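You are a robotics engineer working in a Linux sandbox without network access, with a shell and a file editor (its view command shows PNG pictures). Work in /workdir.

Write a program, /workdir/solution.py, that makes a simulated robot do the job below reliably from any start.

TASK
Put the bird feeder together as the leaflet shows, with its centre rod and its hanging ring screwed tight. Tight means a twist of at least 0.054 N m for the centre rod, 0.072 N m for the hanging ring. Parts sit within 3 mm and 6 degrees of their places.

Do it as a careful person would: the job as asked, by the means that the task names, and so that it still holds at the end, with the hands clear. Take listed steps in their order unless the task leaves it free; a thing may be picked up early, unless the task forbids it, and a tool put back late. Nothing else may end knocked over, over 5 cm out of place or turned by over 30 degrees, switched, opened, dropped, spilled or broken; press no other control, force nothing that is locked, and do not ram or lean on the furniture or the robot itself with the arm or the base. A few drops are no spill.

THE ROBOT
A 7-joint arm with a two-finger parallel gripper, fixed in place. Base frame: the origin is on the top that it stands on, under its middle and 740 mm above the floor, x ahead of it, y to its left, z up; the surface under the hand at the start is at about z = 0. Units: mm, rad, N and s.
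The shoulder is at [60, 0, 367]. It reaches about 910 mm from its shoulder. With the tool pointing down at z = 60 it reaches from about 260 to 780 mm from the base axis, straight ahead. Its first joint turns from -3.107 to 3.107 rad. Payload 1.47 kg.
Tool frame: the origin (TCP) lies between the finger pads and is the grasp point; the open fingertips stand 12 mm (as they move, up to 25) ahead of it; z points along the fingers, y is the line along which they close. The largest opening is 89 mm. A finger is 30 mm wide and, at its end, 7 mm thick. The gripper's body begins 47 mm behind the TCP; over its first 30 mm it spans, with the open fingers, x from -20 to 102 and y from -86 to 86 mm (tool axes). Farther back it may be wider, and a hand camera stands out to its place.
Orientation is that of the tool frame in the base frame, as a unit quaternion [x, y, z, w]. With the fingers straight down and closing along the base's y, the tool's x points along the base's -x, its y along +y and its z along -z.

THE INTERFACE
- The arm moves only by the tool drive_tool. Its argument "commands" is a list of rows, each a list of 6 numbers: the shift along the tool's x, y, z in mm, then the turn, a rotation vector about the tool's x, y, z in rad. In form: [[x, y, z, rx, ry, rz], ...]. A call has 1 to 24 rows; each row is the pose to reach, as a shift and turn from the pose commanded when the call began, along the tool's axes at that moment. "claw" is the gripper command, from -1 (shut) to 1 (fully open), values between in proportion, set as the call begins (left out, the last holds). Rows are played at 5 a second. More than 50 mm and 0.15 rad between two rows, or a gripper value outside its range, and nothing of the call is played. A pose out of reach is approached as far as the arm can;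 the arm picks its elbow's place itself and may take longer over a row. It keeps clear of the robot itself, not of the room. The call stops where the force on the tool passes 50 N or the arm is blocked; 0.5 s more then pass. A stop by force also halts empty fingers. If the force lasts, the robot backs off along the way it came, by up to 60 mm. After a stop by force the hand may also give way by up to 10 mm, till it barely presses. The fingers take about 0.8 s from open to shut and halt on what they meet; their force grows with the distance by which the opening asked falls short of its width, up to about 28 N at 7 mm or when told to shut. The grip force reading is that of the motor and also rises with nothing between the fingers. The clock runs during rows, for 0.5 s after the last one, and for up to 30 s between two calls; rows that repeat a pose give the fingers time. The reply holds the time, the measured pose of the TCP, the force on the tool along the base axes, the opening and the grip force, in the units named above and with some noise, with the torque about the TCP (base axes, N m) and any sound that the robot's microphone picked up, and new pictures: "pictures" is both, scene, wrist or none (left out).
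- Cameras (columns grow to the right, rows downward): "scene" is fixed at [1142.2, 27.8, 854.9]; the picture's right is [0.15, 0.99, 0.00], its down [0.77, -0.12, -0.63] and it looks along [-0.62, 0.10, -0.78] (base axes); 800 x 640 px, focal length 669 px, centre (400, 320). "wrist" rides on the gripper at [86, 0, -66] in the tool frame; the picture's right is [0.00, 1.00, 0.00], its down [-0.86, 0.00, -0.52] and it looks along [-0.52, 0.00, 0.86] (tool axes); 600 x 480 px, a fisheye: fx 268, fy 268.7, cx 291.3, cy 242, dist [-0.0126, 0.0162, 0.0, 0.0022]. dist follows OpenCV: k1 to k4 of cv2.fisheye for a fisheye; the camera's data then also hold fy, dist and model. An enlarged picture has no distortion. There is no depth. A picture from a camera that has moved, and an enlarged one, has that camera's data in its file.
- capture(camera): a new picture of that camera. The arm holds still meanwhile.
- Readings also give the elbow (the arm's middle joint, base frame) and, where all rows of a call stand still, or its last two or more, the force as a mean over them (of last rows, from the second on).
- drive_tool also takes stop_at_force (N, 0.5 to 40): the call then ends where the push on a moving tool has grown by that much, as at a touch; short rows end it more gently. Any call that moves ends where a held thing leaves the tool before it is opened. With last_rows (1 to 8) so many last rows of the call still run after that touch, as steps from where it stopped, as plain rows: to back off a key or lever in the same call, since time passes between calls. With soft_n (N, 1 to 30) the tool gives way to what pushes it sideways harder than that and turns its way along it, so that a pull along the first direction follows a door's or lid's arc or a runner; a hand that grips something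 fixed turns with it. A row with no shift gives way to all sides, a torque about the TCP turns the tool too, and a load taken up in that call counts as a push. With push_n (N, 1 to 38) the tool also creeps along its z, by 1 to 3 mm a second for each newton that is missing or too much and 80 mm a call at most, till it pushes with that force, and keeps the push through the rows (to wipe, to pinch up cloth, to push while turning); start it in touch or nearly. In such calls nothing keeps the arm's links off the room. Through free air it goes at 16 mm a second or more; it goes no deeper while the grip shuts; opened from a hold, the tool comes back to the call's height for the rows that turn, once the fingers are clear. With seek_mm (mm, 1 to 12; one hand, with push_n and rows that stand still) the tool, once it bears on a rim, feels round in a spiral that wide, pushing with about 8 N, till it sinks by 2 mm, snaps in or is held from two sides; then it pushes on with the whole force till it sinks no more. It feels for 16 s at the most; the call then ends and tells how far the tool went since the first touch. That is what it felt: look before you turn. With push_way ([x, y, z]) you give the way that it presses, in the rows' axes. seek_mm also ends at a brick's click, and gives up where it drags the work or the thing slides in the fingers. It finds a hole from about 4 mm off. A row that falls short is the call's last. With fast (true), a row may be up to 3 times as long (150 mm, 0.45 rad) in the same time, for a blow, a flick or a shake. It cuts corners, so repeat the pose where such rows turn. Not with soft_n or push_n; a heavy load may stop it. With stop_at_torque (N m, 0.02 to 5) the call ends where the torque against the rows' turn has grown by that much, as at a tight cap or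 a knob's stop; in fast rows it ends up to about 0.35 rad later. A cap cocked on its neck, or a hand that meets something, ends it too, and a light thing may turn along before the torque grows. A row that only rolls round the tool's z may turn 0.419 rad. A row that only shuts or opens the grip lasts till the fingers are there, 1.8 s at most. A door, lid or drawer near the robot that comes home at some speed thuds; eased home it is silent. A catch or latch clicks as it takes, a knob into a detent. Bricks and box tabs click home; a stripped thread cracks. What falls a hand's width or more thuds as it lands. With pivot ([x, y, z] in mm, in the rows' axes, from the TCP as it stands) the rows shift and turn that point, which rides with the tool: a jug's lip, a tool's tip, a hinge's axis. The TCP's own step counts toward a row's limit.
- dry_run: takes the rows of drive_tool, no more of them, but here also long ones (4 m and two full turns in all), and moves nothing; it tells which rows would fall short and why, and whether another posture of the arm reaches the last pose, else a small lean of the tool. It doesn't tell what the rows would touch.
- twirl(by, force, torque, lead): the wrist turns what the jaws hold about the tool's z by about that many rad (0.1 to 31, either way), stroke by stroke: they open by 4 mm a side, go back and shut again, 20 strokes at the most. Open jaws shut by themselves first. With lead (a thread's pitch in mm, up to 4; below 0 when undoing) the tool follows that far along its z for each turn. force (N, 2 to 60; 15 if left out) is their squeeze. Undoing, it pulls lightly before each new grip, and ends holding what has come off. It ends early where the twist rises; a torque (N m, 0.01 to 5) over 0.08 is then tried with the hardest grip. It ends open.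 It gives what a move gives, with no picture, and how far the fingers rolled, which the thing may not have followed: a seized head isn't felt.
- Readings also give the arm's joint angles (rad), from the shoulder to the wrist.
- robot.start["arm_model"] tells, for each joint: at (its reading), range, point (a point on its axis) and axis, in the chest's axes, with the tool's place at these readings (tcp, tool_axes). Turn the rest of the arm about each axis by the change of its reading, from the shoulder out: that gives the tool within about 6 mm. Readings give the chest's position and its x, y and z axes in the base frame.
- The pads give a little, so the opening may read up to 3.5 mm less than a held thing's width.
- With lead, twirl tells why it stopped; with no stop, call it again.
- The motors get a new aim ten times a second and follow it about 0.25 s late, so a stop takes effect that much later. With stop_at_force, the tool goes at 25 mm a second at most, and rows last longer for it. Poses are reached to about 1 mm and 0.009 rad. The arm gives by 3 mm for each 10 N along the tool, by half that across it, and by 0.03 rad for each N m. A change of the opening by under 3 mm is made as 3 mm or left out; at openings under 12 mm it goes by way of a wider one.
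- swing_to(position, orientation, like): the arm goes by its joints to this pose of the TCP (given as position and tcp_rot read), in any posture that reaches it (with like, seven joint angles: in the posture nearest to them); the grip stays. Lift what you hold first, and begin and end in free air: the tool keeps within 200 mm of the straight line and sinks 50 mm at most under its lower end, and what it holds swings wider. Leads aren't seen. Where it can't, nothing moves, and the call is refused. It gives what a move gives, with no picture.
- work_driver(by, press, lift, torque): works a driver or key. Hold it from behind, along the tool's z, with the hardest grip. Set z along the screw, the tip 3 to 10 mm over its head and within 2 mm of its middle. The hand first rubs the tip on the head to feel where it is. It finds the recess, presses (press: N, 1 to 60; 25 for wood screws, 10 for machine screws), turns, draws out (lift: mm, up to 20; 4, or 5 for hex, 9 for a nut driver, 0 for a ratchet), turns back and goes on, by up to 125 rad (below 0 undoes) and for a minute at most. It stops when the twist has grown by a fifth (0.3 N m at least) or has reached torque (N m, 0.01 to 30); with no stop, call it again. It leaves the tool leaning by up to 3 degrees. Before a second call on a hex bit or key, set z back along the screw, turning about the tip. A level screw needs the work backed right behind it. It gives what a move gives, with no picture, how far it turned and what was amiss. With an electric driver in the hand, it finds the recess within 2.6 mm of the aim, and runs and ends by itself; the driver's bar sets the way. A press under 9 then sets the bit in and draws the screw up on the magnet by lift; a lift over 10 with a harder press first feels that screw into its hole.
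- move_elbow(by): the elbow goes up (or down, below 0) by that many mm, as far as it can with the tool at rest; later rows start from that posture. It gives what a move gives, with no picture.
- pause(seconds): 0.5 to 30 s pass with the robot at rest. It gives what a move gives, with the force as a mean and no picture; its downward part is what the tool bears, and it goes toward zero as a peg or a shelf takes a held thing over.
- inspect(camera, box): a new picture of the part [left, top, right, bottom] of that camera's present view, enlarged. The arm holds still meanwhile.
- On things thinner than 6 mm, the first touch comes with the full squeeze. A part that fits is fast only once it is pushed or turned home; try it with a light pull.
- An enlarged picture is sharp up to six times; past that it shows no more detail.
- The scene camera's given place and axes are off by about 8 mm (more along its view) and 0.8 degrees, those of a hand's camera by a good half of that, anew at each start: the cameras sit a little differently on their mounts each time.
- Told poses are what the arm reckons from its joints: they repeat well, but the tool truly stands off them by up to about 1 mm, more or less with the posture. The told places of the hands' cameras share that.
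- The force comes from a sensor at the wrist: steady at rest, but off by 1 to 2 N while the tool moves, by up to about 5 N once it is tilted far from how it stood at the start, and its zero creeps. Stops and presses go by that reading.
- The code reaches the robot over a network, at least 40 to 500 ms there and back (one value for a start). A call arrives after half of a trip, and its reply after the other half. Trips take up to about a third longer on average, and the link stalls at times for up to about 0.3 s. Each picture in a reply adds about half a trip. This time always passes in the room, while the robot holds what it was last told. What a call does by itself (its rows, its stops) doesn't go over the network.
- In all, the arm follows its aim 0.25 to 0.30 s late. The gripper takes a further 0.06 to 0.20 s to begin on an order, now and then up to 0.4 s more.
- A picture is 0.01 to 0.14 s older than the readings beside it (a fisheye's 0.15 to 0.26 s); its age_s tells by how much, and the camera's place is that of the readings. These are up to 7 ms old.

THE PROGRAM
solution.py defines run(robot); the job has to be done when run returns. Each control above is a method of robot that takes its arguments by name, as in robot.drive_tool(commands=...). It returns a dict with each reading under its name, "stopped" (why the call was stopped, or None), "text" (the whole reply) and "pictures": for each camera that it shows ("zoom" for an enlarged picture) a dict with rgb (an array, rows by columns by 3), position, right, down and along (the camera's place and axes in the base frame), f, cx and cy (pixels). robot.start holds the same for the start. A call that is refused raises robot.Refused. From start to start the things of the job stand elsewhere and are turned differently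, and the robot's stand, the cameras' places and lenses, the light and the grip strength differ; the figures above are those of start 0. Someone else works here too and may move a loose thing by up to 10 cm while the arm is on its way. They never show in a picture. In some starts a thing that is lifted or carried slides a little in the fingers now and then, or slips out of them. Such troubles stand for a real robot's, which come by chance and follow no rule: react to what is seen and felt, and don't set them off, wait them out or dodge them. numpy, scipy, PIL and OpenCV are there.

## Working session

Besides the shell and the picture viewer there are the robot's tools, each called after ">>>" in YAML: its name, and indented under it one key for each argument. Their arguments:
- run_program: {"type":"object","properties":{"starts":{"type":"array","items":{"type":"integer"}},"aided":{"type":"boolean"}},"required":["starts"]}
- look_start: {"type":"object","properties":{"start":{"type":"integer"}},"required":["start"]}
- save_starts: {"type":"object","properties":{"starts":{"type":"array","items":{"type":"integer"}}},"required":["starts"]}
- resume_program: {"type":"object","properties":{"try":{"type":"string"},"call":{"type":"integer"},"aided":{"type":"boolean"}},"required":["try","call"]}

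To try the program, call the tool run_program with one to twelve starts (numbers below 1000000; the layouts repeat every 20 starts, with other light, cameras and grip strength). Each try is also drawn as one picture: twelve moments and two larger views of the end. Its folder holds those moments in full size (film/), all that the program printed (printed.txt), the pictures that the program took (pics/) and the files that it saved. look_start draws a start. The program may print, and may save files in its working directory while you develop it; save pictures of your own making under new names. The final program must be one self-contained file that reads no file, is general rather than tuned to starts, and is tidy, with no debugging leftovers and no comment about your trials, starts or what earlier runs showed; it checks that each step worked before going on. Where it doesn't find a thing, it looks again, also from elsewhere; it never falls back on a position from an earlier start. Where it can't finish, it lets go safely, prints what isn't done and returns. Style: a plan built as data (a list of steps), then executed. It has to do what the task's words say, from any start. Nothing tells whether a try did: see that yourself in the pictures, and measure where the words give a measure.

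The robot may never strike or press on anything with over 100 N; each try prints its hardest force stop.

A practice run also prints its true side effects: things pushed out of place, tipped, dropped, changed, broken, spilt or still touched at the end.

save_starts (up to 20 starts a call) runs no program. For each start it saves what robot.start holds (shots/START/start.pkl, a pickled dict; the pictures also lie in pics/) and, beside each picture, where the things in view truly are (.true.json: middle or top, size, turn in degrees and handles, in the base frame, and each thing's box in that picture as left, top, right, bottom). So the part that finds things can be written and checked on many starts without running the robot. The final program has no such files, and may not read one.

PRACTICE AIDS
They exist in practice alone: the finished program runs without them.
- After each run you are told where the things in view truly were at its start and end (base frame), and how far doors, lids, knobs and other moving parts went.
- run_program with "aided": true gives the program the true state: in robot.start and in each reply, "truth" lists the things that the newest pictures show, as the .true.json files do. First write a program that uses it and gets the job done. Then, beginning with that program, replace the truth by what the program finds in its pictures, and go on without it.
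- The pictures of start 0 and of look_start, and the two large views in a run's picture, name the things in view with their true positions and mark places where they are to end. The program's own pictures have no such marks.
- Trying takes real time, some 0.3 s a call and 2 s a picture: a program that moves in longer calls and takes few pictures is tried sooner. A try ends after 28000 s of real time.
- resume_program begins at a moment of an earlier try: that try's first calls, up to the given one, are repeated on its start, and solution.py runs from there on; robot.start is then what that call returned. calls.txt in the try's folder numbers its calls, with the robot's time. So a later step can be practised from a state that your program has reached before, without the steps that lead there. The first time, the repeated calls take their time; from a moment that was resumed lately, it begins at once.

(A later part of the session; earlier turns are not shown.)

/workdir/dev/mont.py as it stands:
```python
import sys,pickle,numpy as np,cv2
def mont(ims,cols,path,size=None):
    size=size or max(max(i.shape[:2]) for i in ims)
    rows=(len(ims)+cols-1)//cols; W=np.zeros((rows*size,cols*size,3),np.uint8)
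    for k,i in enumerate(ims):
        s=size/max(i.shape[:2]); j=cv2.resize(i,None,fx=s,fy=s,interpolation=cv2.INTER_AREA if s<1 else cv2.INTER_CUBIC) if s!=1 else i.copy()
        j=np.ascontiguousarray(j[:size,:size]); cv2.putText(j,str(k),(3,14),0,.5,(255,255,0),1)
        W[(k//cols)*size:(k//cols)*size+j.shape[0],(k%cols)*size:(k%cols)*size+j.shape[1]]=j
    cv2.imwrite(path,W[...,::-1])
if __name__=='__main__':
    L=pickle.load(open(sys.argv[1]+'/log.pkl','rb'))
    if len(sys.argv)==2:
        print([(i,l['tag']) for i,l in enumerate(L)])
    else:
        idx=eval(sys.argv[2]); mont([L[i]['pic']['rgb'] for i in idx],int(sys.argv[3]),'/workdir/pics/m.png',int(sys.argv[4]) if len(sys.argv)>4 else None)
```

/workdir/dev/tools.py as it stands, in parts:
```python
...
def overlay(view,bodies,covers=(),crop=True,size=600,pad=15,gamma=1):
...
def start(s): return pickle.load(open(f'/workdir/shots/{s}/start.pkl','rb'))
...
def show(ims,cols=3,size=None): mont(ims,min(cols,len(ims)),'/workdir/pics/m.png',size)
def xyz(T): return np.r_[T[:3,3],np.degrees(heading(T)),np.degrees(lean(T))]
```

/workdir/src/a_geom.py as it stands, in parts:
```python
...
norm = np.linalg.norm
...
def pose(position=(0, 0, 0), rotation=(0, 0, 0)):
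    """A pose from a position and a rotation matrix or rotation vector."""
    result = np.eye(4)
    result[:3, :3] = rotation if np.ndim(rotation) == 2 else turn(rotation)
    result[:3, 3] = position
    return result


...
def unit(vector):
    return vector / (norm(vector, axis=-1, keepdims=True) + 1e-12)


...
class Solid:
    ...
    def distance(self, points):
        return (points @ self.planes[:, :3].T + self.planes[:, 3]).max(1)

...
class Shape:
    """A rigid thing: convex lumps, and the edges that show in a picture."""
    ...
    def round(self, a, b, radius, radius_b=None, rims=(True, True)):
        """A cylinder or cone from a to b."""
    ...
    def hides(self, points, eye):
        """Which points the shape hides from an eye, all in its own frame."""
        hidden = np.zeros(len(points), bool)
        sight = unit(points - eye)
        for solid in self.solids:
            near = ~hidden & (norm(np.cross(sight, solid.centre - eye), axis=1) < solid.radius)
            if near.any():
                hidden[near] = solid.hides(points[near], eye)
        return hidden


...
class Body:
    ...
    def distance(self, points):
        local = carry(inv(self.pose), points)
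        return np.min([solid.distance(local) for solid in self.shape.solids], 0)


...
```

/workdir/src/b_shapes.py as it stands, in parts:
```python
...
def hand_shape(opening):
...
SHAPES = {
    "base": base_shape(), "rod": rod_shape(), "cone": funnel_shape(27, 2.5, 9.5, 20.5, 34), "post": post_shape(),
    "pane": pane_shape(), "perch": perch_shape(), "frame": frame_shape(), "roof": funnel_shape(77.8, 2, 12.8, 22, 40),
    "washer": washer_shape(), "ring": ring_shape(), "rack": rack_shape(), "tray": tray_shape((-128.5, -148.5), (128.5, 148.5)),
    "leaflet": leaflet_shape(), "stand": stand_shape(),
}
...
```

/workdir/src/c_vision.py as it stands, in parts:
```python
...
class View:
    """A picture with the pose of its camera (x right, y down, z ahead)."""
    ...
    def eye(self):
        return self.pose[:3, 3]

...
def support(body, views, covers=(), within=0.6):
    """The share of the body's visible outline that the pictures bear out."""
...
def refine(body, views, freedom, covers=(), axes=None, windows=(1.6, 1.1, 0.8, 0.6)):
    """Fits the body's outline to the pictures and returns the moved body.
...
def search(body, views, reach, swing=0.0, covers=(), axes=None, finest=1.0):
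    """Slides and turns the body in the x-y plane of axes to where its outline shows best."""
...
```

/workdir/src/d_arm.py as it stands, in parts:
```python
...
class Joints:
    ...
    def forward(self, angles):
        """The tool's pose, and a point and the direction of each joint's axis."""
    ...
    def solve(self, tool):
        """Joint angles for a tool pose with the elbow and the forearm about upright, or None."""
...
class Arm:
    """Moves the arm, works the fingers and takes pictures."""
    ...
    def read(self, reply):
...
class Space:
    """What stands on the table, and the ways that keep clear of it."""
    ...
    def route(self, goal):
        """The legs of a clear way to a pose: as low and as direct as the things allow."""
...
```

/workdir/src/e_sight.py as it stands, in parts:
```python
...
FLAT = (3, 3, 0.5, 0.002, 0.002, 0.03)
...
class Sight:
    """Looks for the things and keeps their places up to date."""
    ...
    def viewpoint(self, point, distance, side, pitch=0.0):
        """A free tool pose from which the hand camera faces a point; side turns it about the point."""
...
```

>>> run_program:
  starts: [0,1,4,5]
  aided: true

```text
start 0: the program ran to its end; ended at 48 s after 27 calls; force stops 0; side effects: none; picture: runs/010_start0/film.png
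truly, at the start (base frame, mm): feeder base middle [503.0, 42.0, 13.0], turned 139.0 degrees; seed cone middle [729.0, -30.0, 21.0], turned 133.0 degrees; grooved post middle [431.0, 255.0, 54.0], turned 135.0 degrees; clear pane middle [160.0, 221.0, 44.0], turned 135.0 degrees; perch middle [258.0, 124.0, 25.0], turned 135.0 degrees; grooved post middle [397.0, 289.0, 54.0], turned 135.0 degrees; clear pane middle [194.0, 255.0, 44.0], turned 135.0 degrees; perch middle [291.0, 157.0, 25.0], turned 135.0 degrees; grooved post middle [363.0, 323.0, 54.0], turned 135.0 degrees; clear pane middle [227.0, 288.0, 44.0], turned 135.0 degrees; perch middle [325.0, 190.0, 25.0], turned 135.0 degrees; grooved post middle [329.0, 356.0, 54.0], turned 135.0 degrees; clear pane middle [260.0, 321.0, 44.0], turned 135.0 degrees; perch middle [358.0, 224.0, 25.0], turned 135.0 degrees; top frame middle [815.0, -130.0, 16.0], turned 133.0 degrees; copper roof middle [640.0, -154.0, 24.0], turned 133.0 degrees
truly, at the end (base frame, mm): feeder base middle [503.0, 42.0, 13.0], turned 139.0 degrees; seed cone middle [729.0, -30.0, 21.0], turned 133.0 degrees; grooved post middle [431.0, 255.0, 54.0], turned 135.0 degrees; clear pane middle [160.0, 221.0, 44.0], turned 135.0 degrees; perch middle [258.0, 124.0, 25.0], turned 135.0 degrees; grooved post middle [397.0, 289.0, 54.0], turned 135.0 degrees; clear pane middle [194.0, 255.0, 44.0], turned 135.0 degrees; perch middle [291.0, 157.0, 25.0], turned 135.0 degrees; grooved post middle [363.0, 323.0, 54.0], turned 135.0 degrees; clear pane middle [227.0, 288.0, 44.0], turned 135.0 degrees; perch middle [325.0, 190.0, 25.0], turned 135.0 degrees; grooved post middle [329.0, 356.0, 54.0], turned 135.0 degrees; clear pane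 middle [260.0, 321.0, 44.0], turned 135.0 degrees; perch middle [358.0, 224.0, 25.0], turned 135.0 degrees; top frame middle [815.0, -130.0, 16.0], turned 133.0 degrees; copper roof middle [640.0, -154.0, 24.0], turned 133.0 degrees
can read 4586
mount [-2.41 -0.77 -9.53] [ 2.15  3.44 -1.4 ]
base [502.9   41.63  -0.09 -40.94   0.  ]
rack [394.39 199.01   0.   125.65   0.  ]
tray [ 672.18 -181.96    0.    124.08    0.  ]
leaflet [ 402.   -148.65    0.    142.      0.  ]
calls 27 pictures 10 real 66 s cpu 8 s

start 1: the program ran to its end; ended at 40 s after 26 calls; force stops 0; side effects: none; picture: runs/010_start1/film.png
truly, at the start (base frame, mm): feeder base middle [578.0, 41.0, 13.0], turned 134.0 degrees; seed cone middle [786.0, -44.0, 21.0], turned 135.0 degrees; grooved post middle [502.0, 255.0, 54.0], turned 135.0 degrees; clear pane middle [231.0, 221.0, 44.0], turned 135.0 degrees; perch middle [329.0, 124.0, 25.0], turned 135.0 degrees; grooved post middle [468.0, 288.0, 54.0], turned 135.0 degrees; clear pane middle [264.0, 255.0, 44.0], turned 135.0 degrees; perch middle [362.0, 157.0, 25.0], turned 135.0 degrees; grooved post middle [405.0, 294.0, 18.0], turned 135.0 degrees; clear pane middle [298.0, 288.0, 44.0], turned 135.0 degrees; perch middle [452.0, 364.0, 14.0], turned -58.0 degrees; grooved post middle [400.0, 356.0, 54.0], turned 135.0 degrees; clear pane middle [331.0, 321.0, 44.0], turned 135.0 degrees; perch middle [429.0, 223.0, 25.0], turned 135.0 degrees; top frame middle [876.0, -141.0, 16.0], turned 135.0 degrees; copper roof middle [701.0, -171.0, 24.0], turned 135.0 degrees
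truly, at the end (base frame, mm): feeder base middle [578.0, 41.0, 13.0], turned 134.0 degrees; seed cone middle [786.0, -44.0, 21.0], turned 135.0 degrees; grooved post middle [502.0, 255.0, 54.0], turned 135.0 degrees; clear pane middle [231.0, 221.0, 44.0], turned 135.0 degrees; perch middle [329.0, 124.0, 25.0], turned 135.0 degrees; grooved post middle [468.0, 288.0, 54.0], turned 135.0 degrees; clear pane middle [264.0, 255.0, 44.0], turned 135.0 degrees; perch middle [362.0, 157.0, 25.0], turned 135.0 degrees; grooved post middle [405.0, 294.0, 18.0], turned 135.0 degrees; clear pane middle [298.0, 288.0, 44.0], turned 135.0 degrees; perch middle [452.0, 364.0, 14.0], turned -58.0 degrees; grooved post middle [400.0, 356.0, 54.0], turned 135.0 degrees; clear pane middle [331.0, 321.0, 44.0], turned 135.0 degrees; perch middle [429.0, 223.0, 25.0], turned 135.0 degrees; top frame middle [876.0, -141.0, 16.0], turned 135.0 degrees; copper roof middle [701.0, -171.0, 24.0], turned 135.0 degrees
can read 4586
mount [-1.31 -0.75 -5.98] [ 1.52  1.78 -4.68]
base [578.11  40.79   0.29  44.13   0.  ]
rack [470.18 187.3    0.   125.59   0.  ]
tray [ 730.35 -180.56    0.    125.59    0.  ]
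leaflet [ 495.12 -121.94    0.    125.44    0.  ]
calls 26 pictures 10 real 59 s cpu 8 s

start 4: the program ran to its end; ended at 48 s after 26 calls; force stops 0; side effects: none; picture: runs/010_start4/film.png
truly, at the start (base frame, mm): feeder base middle [550.0, 34.0, 13.0], turned 132.0 degrees; seed cone middle [716.0, -44.0, 21.0], turned 135.0 degrees; grooved post middle [431.0, 255.0, 54.0], turned 135.0 degrees; clear pane middle [160.0, 221.0, 44.0], turned 135.0 degrees; perch middle [258.0, 124.0, 25.0], turned 135.0 degrees; grooved post middle [397.0, 289.0, 54.0], turned 135.0 degrees; clear pane middle [194.0, 255.0, 44.0], turned 135.0 degrees; perch middle [291.0, 157.0, 25.0], turned 135.0 degrees; grooved post middle [363.0, 323.0, 54.0], turned 135.0 degrees; clear pane middle [227.0, 288.0, 44.0], turned 135.0 degrees; perch middle [237.0, 69.0, 21.0], turned -39.0 degrees; grooved post middle [329.0, 356.0, 54.0], turned 135.0 degrees; clear pane middle [260.0, 321.0, 44.0], turned 135.0 degrees; perch middle [358.0, 224.0, 25.0], turned 135.0 degrees; top frame middle [805.0, -141.0, 16.0], turned 135.0 degrees; copper roof middle [631.0, -171.0, 24.0], turned 135.0 degrees
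truly, at the end (base frame, mm): feeder base middle [550.0, 34.0, 13.0], turned 132.0 degrees; seed cone middle [716.0, -44.0, 21.0], turned 135.0 degrees; grooved post middle [431.0, 255.0, 54.0], turned 135.0 degrees; clear pane middle [160.0, 221.0, 44.0], turned 135.0 degrees; perch middle [258.0, 124.0, 25.0], turned 135.0 degrees; grooved post middle [397.0, 289.0, 54.0], turned 135.0 degrees; clear pane middle [194.0, 255.0, 44.0], turned 135.0 degrees; perch middle [291.0, 157.0, 25.0], turned 135.0 degrees; grooved post middle [363.0, 323.0, 54.0], turned 135.0 degrees; clear pane middle [227.0, 288.0, 44.0], turned 135.0 degrees; perch middle [237.0, 69.0, 21.0], turned -39.0 degrees; grooved post middle [329.0, 356.0, 54.0], turned 135.0 degrees; clear pane middle [260.0, 321.0, 44.0], turned 135.0 degrees; perch middle [358.0, 224.0, 25.0], turned 135.0 degrees; top frame middle [805.0, -141.0, 16.0], turned 135.0 degrees; copper roof middle [631.0, -171.0, 24.0], turned 135.0 degrees
can read 4586
mount [-0.12  3.61 -3.35] [ 7.58 -0.65 -3.05]
base [549.72  33.26  -0.18  42.13   0.  ]
rack [397.21 197.37   0.   125.48   0.  ]
tray [ 659.37 -191.67    0.    126.27    0.  ]
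leaflet [ 411.24 -136.51    0.    140.61    0.  ]
calls 26 pictures 10 real 65 s cpu 8 s

start 5: the program ran to its end; ended at 40 s after 21 calls; force stops 0; side effects: none; picture: runs/010_start5/film.png
truly, at the start (base frame, mm): feeder base middle [426.0, 63.0, 13.0], turned 38.0 degrees; seed cone middle [382.0, -157.0, 21.0], turned 46.0 degrees; grooved post middle [679.0, 134.0, 54.0], turned 45.0 degrees; clear pane middle [646.0, 405.0, 44.0], turned 45.0 degrees; perch middle [569.0, 434.0, 5.0], turned -124.0 degrees; grooved post middle [713.0, 168.0, 54.0], turned 45.0 degrees; clear pane middle [679.0, 372.0, 44.0], turned 45.0 degrees; perch middle [581.0, 274.0, 25.0], turned 45.0 degrees; grooved post middle [747.0, 202.0, 54.0], turned 45.0 degrees; clear pane middle [712.0, 339.0, 44.0], turned 45.0 degrees; perch middle [614.0, 241.0, 25.0], turned 45.0 degrees; grooved post middle [781.0, 236.0, 54.0], turned 45.0 degrees; clear pane middle [745.0, 305.0, 44.0], turned 45.0 degrees; perch middle [648.0, 208.0, 25.0], turned 45.0 degrees; top frame middle [287.0, -249.0, 16.0], turned 46.0 degrees; copper roof middle [254.0, -75.0, 24.0], turned 46.0 degrees
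truly, at the end (base frame, mm): feeder base middle [426.0, 63.0, 13.0], turned 38.0 degrees; seed cone middle [382.0, -157.0, 21.0], turned 46.0 degrees; grooved post middle [679.0, 134.0, 54.0], turned 45.0 degrees; clear pane middle [646.0, 405.0, 44.0], turned 45.0 degrees; perch middle [569.0, 434.0, 5.0], turned -124.0 degrees; grooved post middle [713.0, 168.0, 54.0], turned 45.0 degrees; clear pane middle [679.0, 372.0, 44.0], turned 45.0 degrees; perch middle [581.0, 274.0, 25.0], turned 45.0 degrees; grooved post middle [747.0, 202.0, 54.0], turned 45.0 degrees; clear pane middle [712.0, 339.0, 44.0], turned 45.0 degrees; perch middle [614.0, 241.0, 25.0], turned 45.0 degrees; grooved post middle [781.0, 236.0, 54.0], turned 45.0 degrees; clear pane middle [745.0, 305.0, 44.0], turned 45.0 degrees; perch middle [648.0, 208.0, 25.0], turned 45.0 degrees; top frame middle [287.0, -249.0, 16.0], turned 46.0 degrees; copper roof middle [254.0, -75.0, 24.0], turned 46.0 degrees
can read 4586
Traceback (most recent call last):
  File "solution.py", line 1078, in run
    (dev_main if 'dev_main' in globals() else _run)(_Robot(robot))
    ~~~~~~~~~~~~~~~~~~~~~~~~~~~~~~~~~~~~~~~~~~~~~~~^^^^^^^^^^^^^^^
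  File "solution.py", line 1090, in dev_main
    sight.survey()
    ~~~~~~~~~~~~^^
  File "solution.py", line 1032, in survey
    views = self.overviews[name] = [self.view(body, 380, side, 0.4, margin=70) for side in sides]
                                    ~~~~~~~~~^^^^^^^^^^^^^^^^^^^^^^^^^^^^^^^^^
  File "solution.py", line 972, in view
    self.space.travel(self.viewpoint(body.centre, distance, side, pitch))
    ~~~~~~~~~~~~~~~~~^^^^^^^^^^^^^^^^^^^^^^^^^^^^^^^^^^^^^^^^^^^^^^^^^^^^
  File "solution.py", line 931, in travel
    self.arm.swing(tool, angles)
    ~~~~~~~~~~~~~~^^^^^^^^^^^^^^
  File "solution.py", line 825, in swing
    self.read(self.robot.swing_to(position=goal[:3, 3].tolist(), orientation=orientation.tolist(), like=angles.tolist()))
              ~~~~~~~~~~~~~~~~~~~^^^^^^^^^^^^^^^^^^^^^^^^^^^^^^^^^^^^^^^^^^^^^^^^^^^^^^^^^^^^^^^^^^^^^^^^^^^^^^^^^^^^^^^
  File "solution.py", line 1052, in call
    t = _time.time(); a = getattr(s.r, name)(**k); _CALLS[0] += 1
                          ~~~~~~~~~~~~~~~~~~^^^^^
Refused: it found no way there; nothing moved
calls 20 pictures 8 real 56 s cpu 8 s
```

```bash
cd /workdir; cat >> dev/tools.py <<'E'
def load(run):
    L=pickle.load(open(f'/workdir/runs/{run}/log.pkl','rb')); return L
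def logview(l,mount=None):
    v=View(l['pic'],l['tool'],l['mount'] if mount is None else mount,[Body(hand_shape(round(l['opening'])),l['tool'])] if l['tool'] is not None else []); return v
def bodies(l): return {n:Body(SHAPES[n.split()[0]],p) for n,p in l['things'].items()}
E
cut -c1-260 runs/010_start5/calls.log | sed 's/ f \[.*gap/ gap/'; python3 -c "
exec(open('dev/tools.py').read())
L=load('010_start0')
show([overlay(logview(l),[bodies(l)[n] for n in ('base','rack','tray')] if 'base' in l['things'] else [Body(SHAPES['base'],pose((500,40,0)))],crop=False,size=480) for l in L['views'][1:]],3,480)
for l in L['views']: print({k:v for k,v in l['pic'].items() if k in('f','cx','cy','model')})
"
```

```text
1 drive_tool {} 6 [   0.     0.  -170.6    0.     0.     0. ] -> 2.0 [487.9, -216.9, 420.8] gap 88.8 q [-0.36 -0.   -0.11  1.77  0.    1.37  2.67] [] 2.3s
2 capture {'camera': 'scene'} pic 1
3 swing_to {'position': [410.012127456002, 38.416125747938054, 143.35509681111975]} 0  -> 8.5 [409.9, 39.1, 143.7] gap 88.8 q [-0.06 -0.    0.17  2.67 -0.    0.47  1.93] [] 6.1s
4 drive_tool {} 1 [0. 0. 0. 0. 0. 0.] -> 9.6 [409.9, 38.6, 143.6] gap 88.8 q [-0.06 -0.    0.17  2.67  0.    0.47  1.92] ['mean force: [-0.03, 0.01, 0.13]'] 1.7s
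5 inspect {'camera': 'wrist', 'box': [122, 52, 465, 395]} pic 2
6 swing_to {'position': [402.7975691799701, 83.85590893102116, 142.50453463656453]} 0  -> 13.1 [402.4, 84.3, 142.2] gap 88.8 q [ 0.08  0.    0.31  2.71 -1.11  0.53  2.24] [] 3.1s
7 drive_tool {} 1 [0. 0. 0. 0. 0. 0.] -> 14.3 [402.6, 84.1, 142.3] gap 88.8 q [ 0.08  0.    0.31  2.71 -1.11  0.53  2.24] ['mean force: [0.25, 0.05, -0.11]'] 1.1s
8 inspect {'camera': 'wrist', 'box': [162, 110, 421, 370]} pic 3
9 swing_to {'position': [453.7056885898542, 81.37578574243457, 143.35509681111975]} 0  -> 19.6 [453.8, 81.3, 143.8] gap 88.8 q [ 0.18  0.13  0.02  2.49  0.    0.52 -0.47] [] 4.6s
10 drive_tool {} 1 [0. 0. 0. 0. 0. 0.] -> 20.8 [453.8, 81.3, 143.0] gap 88.8 q [ 0.18  0.13  0.02  2.49  0.    0.52 -0.47] ['mean force: [0.0, 0.05, 0.12]'] 1.4s
11 inspect {'camera': 'wrist', 'box': [155, 91, 427, 362]} pic 4
12 swing_to {'position': [410.5989192339893, 94.12075367852816, 143.35509681111975]} 0  -> 24.7 [410.4, 94.1, 142.9] gap 88.8 q [ 0.12  0.03  0.15  2.64 -0.01  0.48 -1.92] [] 3.3s
13 drive_tool {} 1 [0. 0. 0. 0. 0. 0.] -> 25.9 [410.8, 94.2, 143.1] gap 88.8 q [ 0.12  0.03  0.14  2.63 -0.01  0.48 -1.92] ['mean force: [0.11, 0.09, 0.0]'] 1.3s
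14 inspect {'camera': 'wrist', 'box': [154, 91, 425, 362]} pic 5
15 swing_to {'position': [673.975696712148, 244.67788367482848, 299.87389628910233]} 0  -> 29.8 [674.1, 244.5, 299.9] gap 88.8 q [ 0.17  0.54  0.1   1.49  0.5   0.96 -1.42] [] 3.3s
16 drive_tool {} 1 [0. 0. 0. 0. 0. 0.] -> 31.0 [673.9, 244.5, 299.7] gap 88.8 q [ 0.17  0.53  0.1   1.5   0.5   0.96 -1.42] ['mean force: [-0.2, 0.02, -0.41]'] 1.6s
17 inspect {'camera': 'wrist', 'box': [116, 65, 465, 414]} pic 6
18 swing_to {'position': [660.0852624707085, 287.02044321035766, 299.87389628910233]} 0  -> 36.2 [660.3, 286.8, 299.6] gap 88.8 q [ 0.67  0.55 -0.12  1.47 -0.48  0.97  1.4 ] [] 4.5s
19 drive_tool {} 1 [0. 0. 0. 0. 0. 0.] -> 37.3 [660.4, 287.1, 300.0] gap 88.8 q [ 0.67  0.55 -0.12  1.47 -0.48  0.97  1.4 ] ['mean force: [0.09, 0.17, -0.25]'] 1.4s
20 inspect {'camera': 'wrist', 'box': [131, 79, 452, 400]} pic 7
{'f': 268.0, 'cx': 291.3, 'cy': 242.0, 'model': 'fisheye'}
{'f': 668.6, 'cx': 400.0, 'cy': 320.0}
{'f': 328.1, 'cx': 289.4, 'cy': 339.3}
{'f': 518.6, 'cx': 299.2, 'cy': 303.9}
{'f': 467.3, 'cx': 312.8, 'cy': 347.0}
{'f': 456.4, 'cx': 312.8, 'cy': 348.0}
{'f': 329.9, 'cx': 304.3, 'cy': 304.7}
{'f': 321.4, 'cx': 301.8, 'cy': 308.3}
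{'f': 394.2, 'cx': 299.3, 'cy': 303.6}
{'f': 321.3, 'cx': 304.2, 'cy': 307.1}
```

View /workdir/pics/m.png

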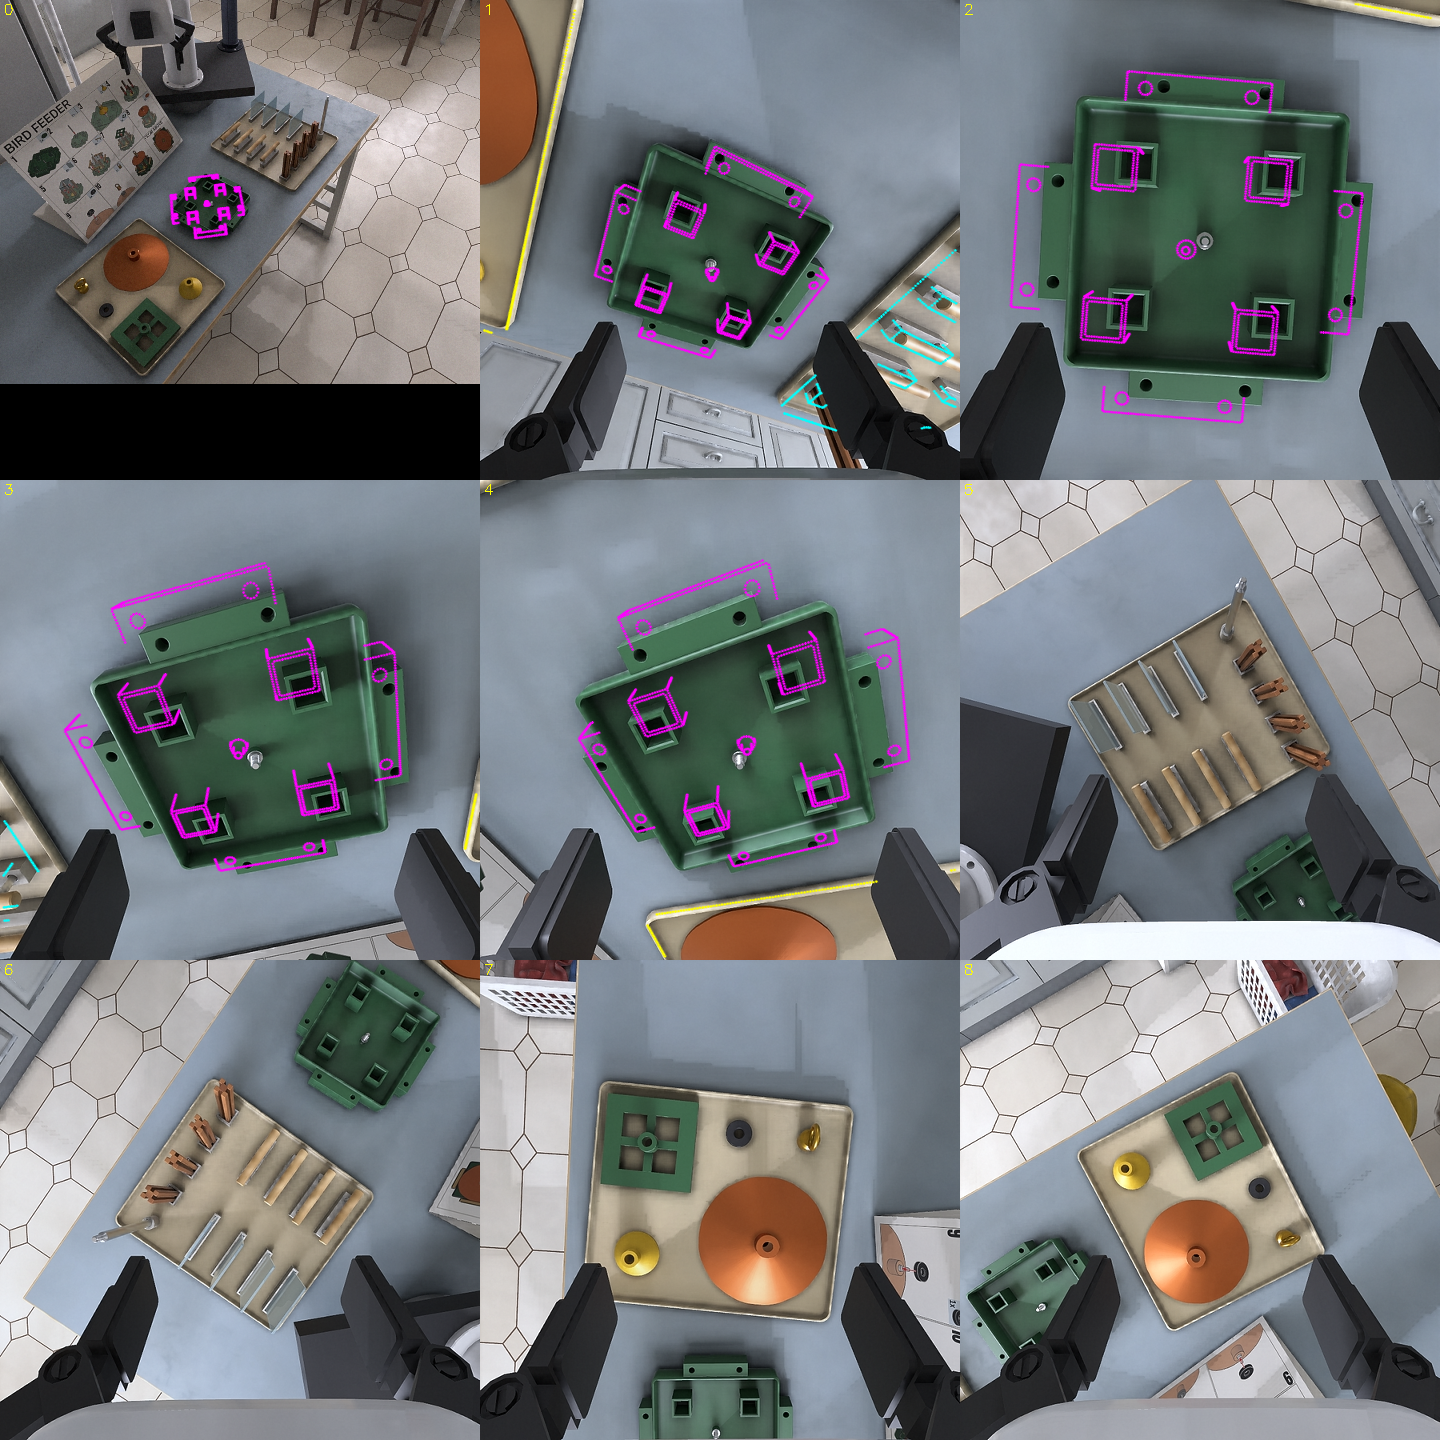

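```bash
cd /workdir; python3 - <<'E'
p='src/a_geom.py'; s=open(p).read()
s=s.replace("            if near.any():\n                hidden","            if near.any() and solid.distance(eye[None])[0] > 10:\n                hidden")
open(p,'w').write(s)
E
cat >> dev/tools.py <<'E'
class FakeRobot:
    def __init__(s,n): s.start=start(n)
def fake(n,things=None,mount=None,tool=None):
    arm=Arm(FakeRobot(n)); sp=Space(arm)
    if things: sp.things.update({k:Body(SHAPES[k.split()[0]],p.copy()) for k,p in things.items()})
    if mount is not None: arm.mount=mount
    if tool is not None: arm.tool=tool; arm.angles=arm.joints.solve(tool)
    return arm,sp
def dbg(*a): print(*a)
E
python3 -c "
exec(open('dev/tools.py').read())
L=load('010_start5'); l=L['views'][-1]
arm,sp=fake(5,L['things'],L['mount'],l['tool']); si=Sight(arm,sp)
g=si.viewpoint(sp.things['tray'].centre,380,-.6,.4); print(xyz(g))
a=arm.angles; t0=arm.tool
for m,t,q in sp.route(g):
    print(m,xyz(t),q)
    for sh in np.linspace(0,1,8):
        T=arm.joints.forward(a+sh*(q-a))[0]; d=T[:3,3]-t0[:3,3]; u=unit((t-t0)[:3,3]); print('   ',T[:3,3],norm(d-(d@u)*u).round())
    a=q; t0=t
for s in (0,1,4):
  L=load('010_start%d'%s)
  for name,k in (('rack',6),('tray',8)):
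    vs=[logview(l) for l in L['views'][k:k+2]]; b=bodies(L['views'][k])[name]
    c=refine(search(b,vs,30,.08),vs,FLAT); print(s,name,xyz(b.pose),xyz(c.pose),support(c,vs),support(c,vs,within=1.2))
"
```

```text
[ 294.99 -180.76  288.52  -62.47  165.68]
swing [ 294.99 -180.76  288.52  -62.47  165.68] [-0.62 -0.78  0.04  2.86 -0.12  0.84  0.57]
    [660.09 287.33 300.04] 0.0
    [653.6  173.94 324.86] 70.0
    [622.21  71.45 342.13] 112.0
    [571.33 -15.3  350.77] 129.0
    [507.2  -83.54 349.96] 122.0
    [ 436.15 -132.67  339.24] 95.0
    [ 363.93 -164.08  318.61] 53.0
    [ 294.99 -180.73  288.52] 0.0
0 rack [432.91 255.56   0.   133.87   0.  ] [430.64 254.42   0.78 134.99   0.06] 0.6920575 0.792171
0 tray [ 708.98 -145.16    0.    132.3     0.  ] [ 712.73 -142.45    0.34  132.95    0.01] 0.95873016 0.9968254
1 rack [508.73 243.85   0.   133.82   0.  ] [502.8  253.78   1.07 134.95   0.05] 0.6739783 0.77590424
1 tray [ 767.15 -143.76    0.    133.82    0.  ] [ 770.03 -157.54    0.78  135.24    0.06] 0.9937304 0.9937304
4 rack [435.79 253.92   0.   133.71   0.  ] [431.16 254.12   0.61 135.06   0.02] 0.679846 0.72985965
4 tray [ 696.17 -154.87    0.    134.49    0.  ] [ 701.34 -158.95    0.17  135.02    0.08] 0.99691355 0.99382716
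```

```bash
cd /workdir; python3 -c "
exec(open('dev/tools.py').read())
def ray(v,u): return unit(v.pose[:3,:3]@np.r_[(np.array(u)-v.middle)/v.focal,1])
def at(v,u,z): d=ray(v,u); return v.eye+d*(z-v.eye[2])/d[2]
v=View(start(0)['pictures']['scene']); print(at(v,(383,77),108),at(v,(363,77),108),at(v,(371,40),108)-at(v,(395,40),108))
s=Shape(); s.round((-105,160,102),(-105,160,112),42); s.round((-105,160,112),(-105,160,900),22)
show([overlay(View(start(k)['pictures']['scene']),[Body(s,np.eye(4))],pad=60,size=400) for k in (0,4,6,8,21,29,44,25)],4,400)
"
```

```text
[-81.24 184.92 108.  ] [-87.52 144.88 108.  ] [ -8.05 -51.27   0.  ]
```

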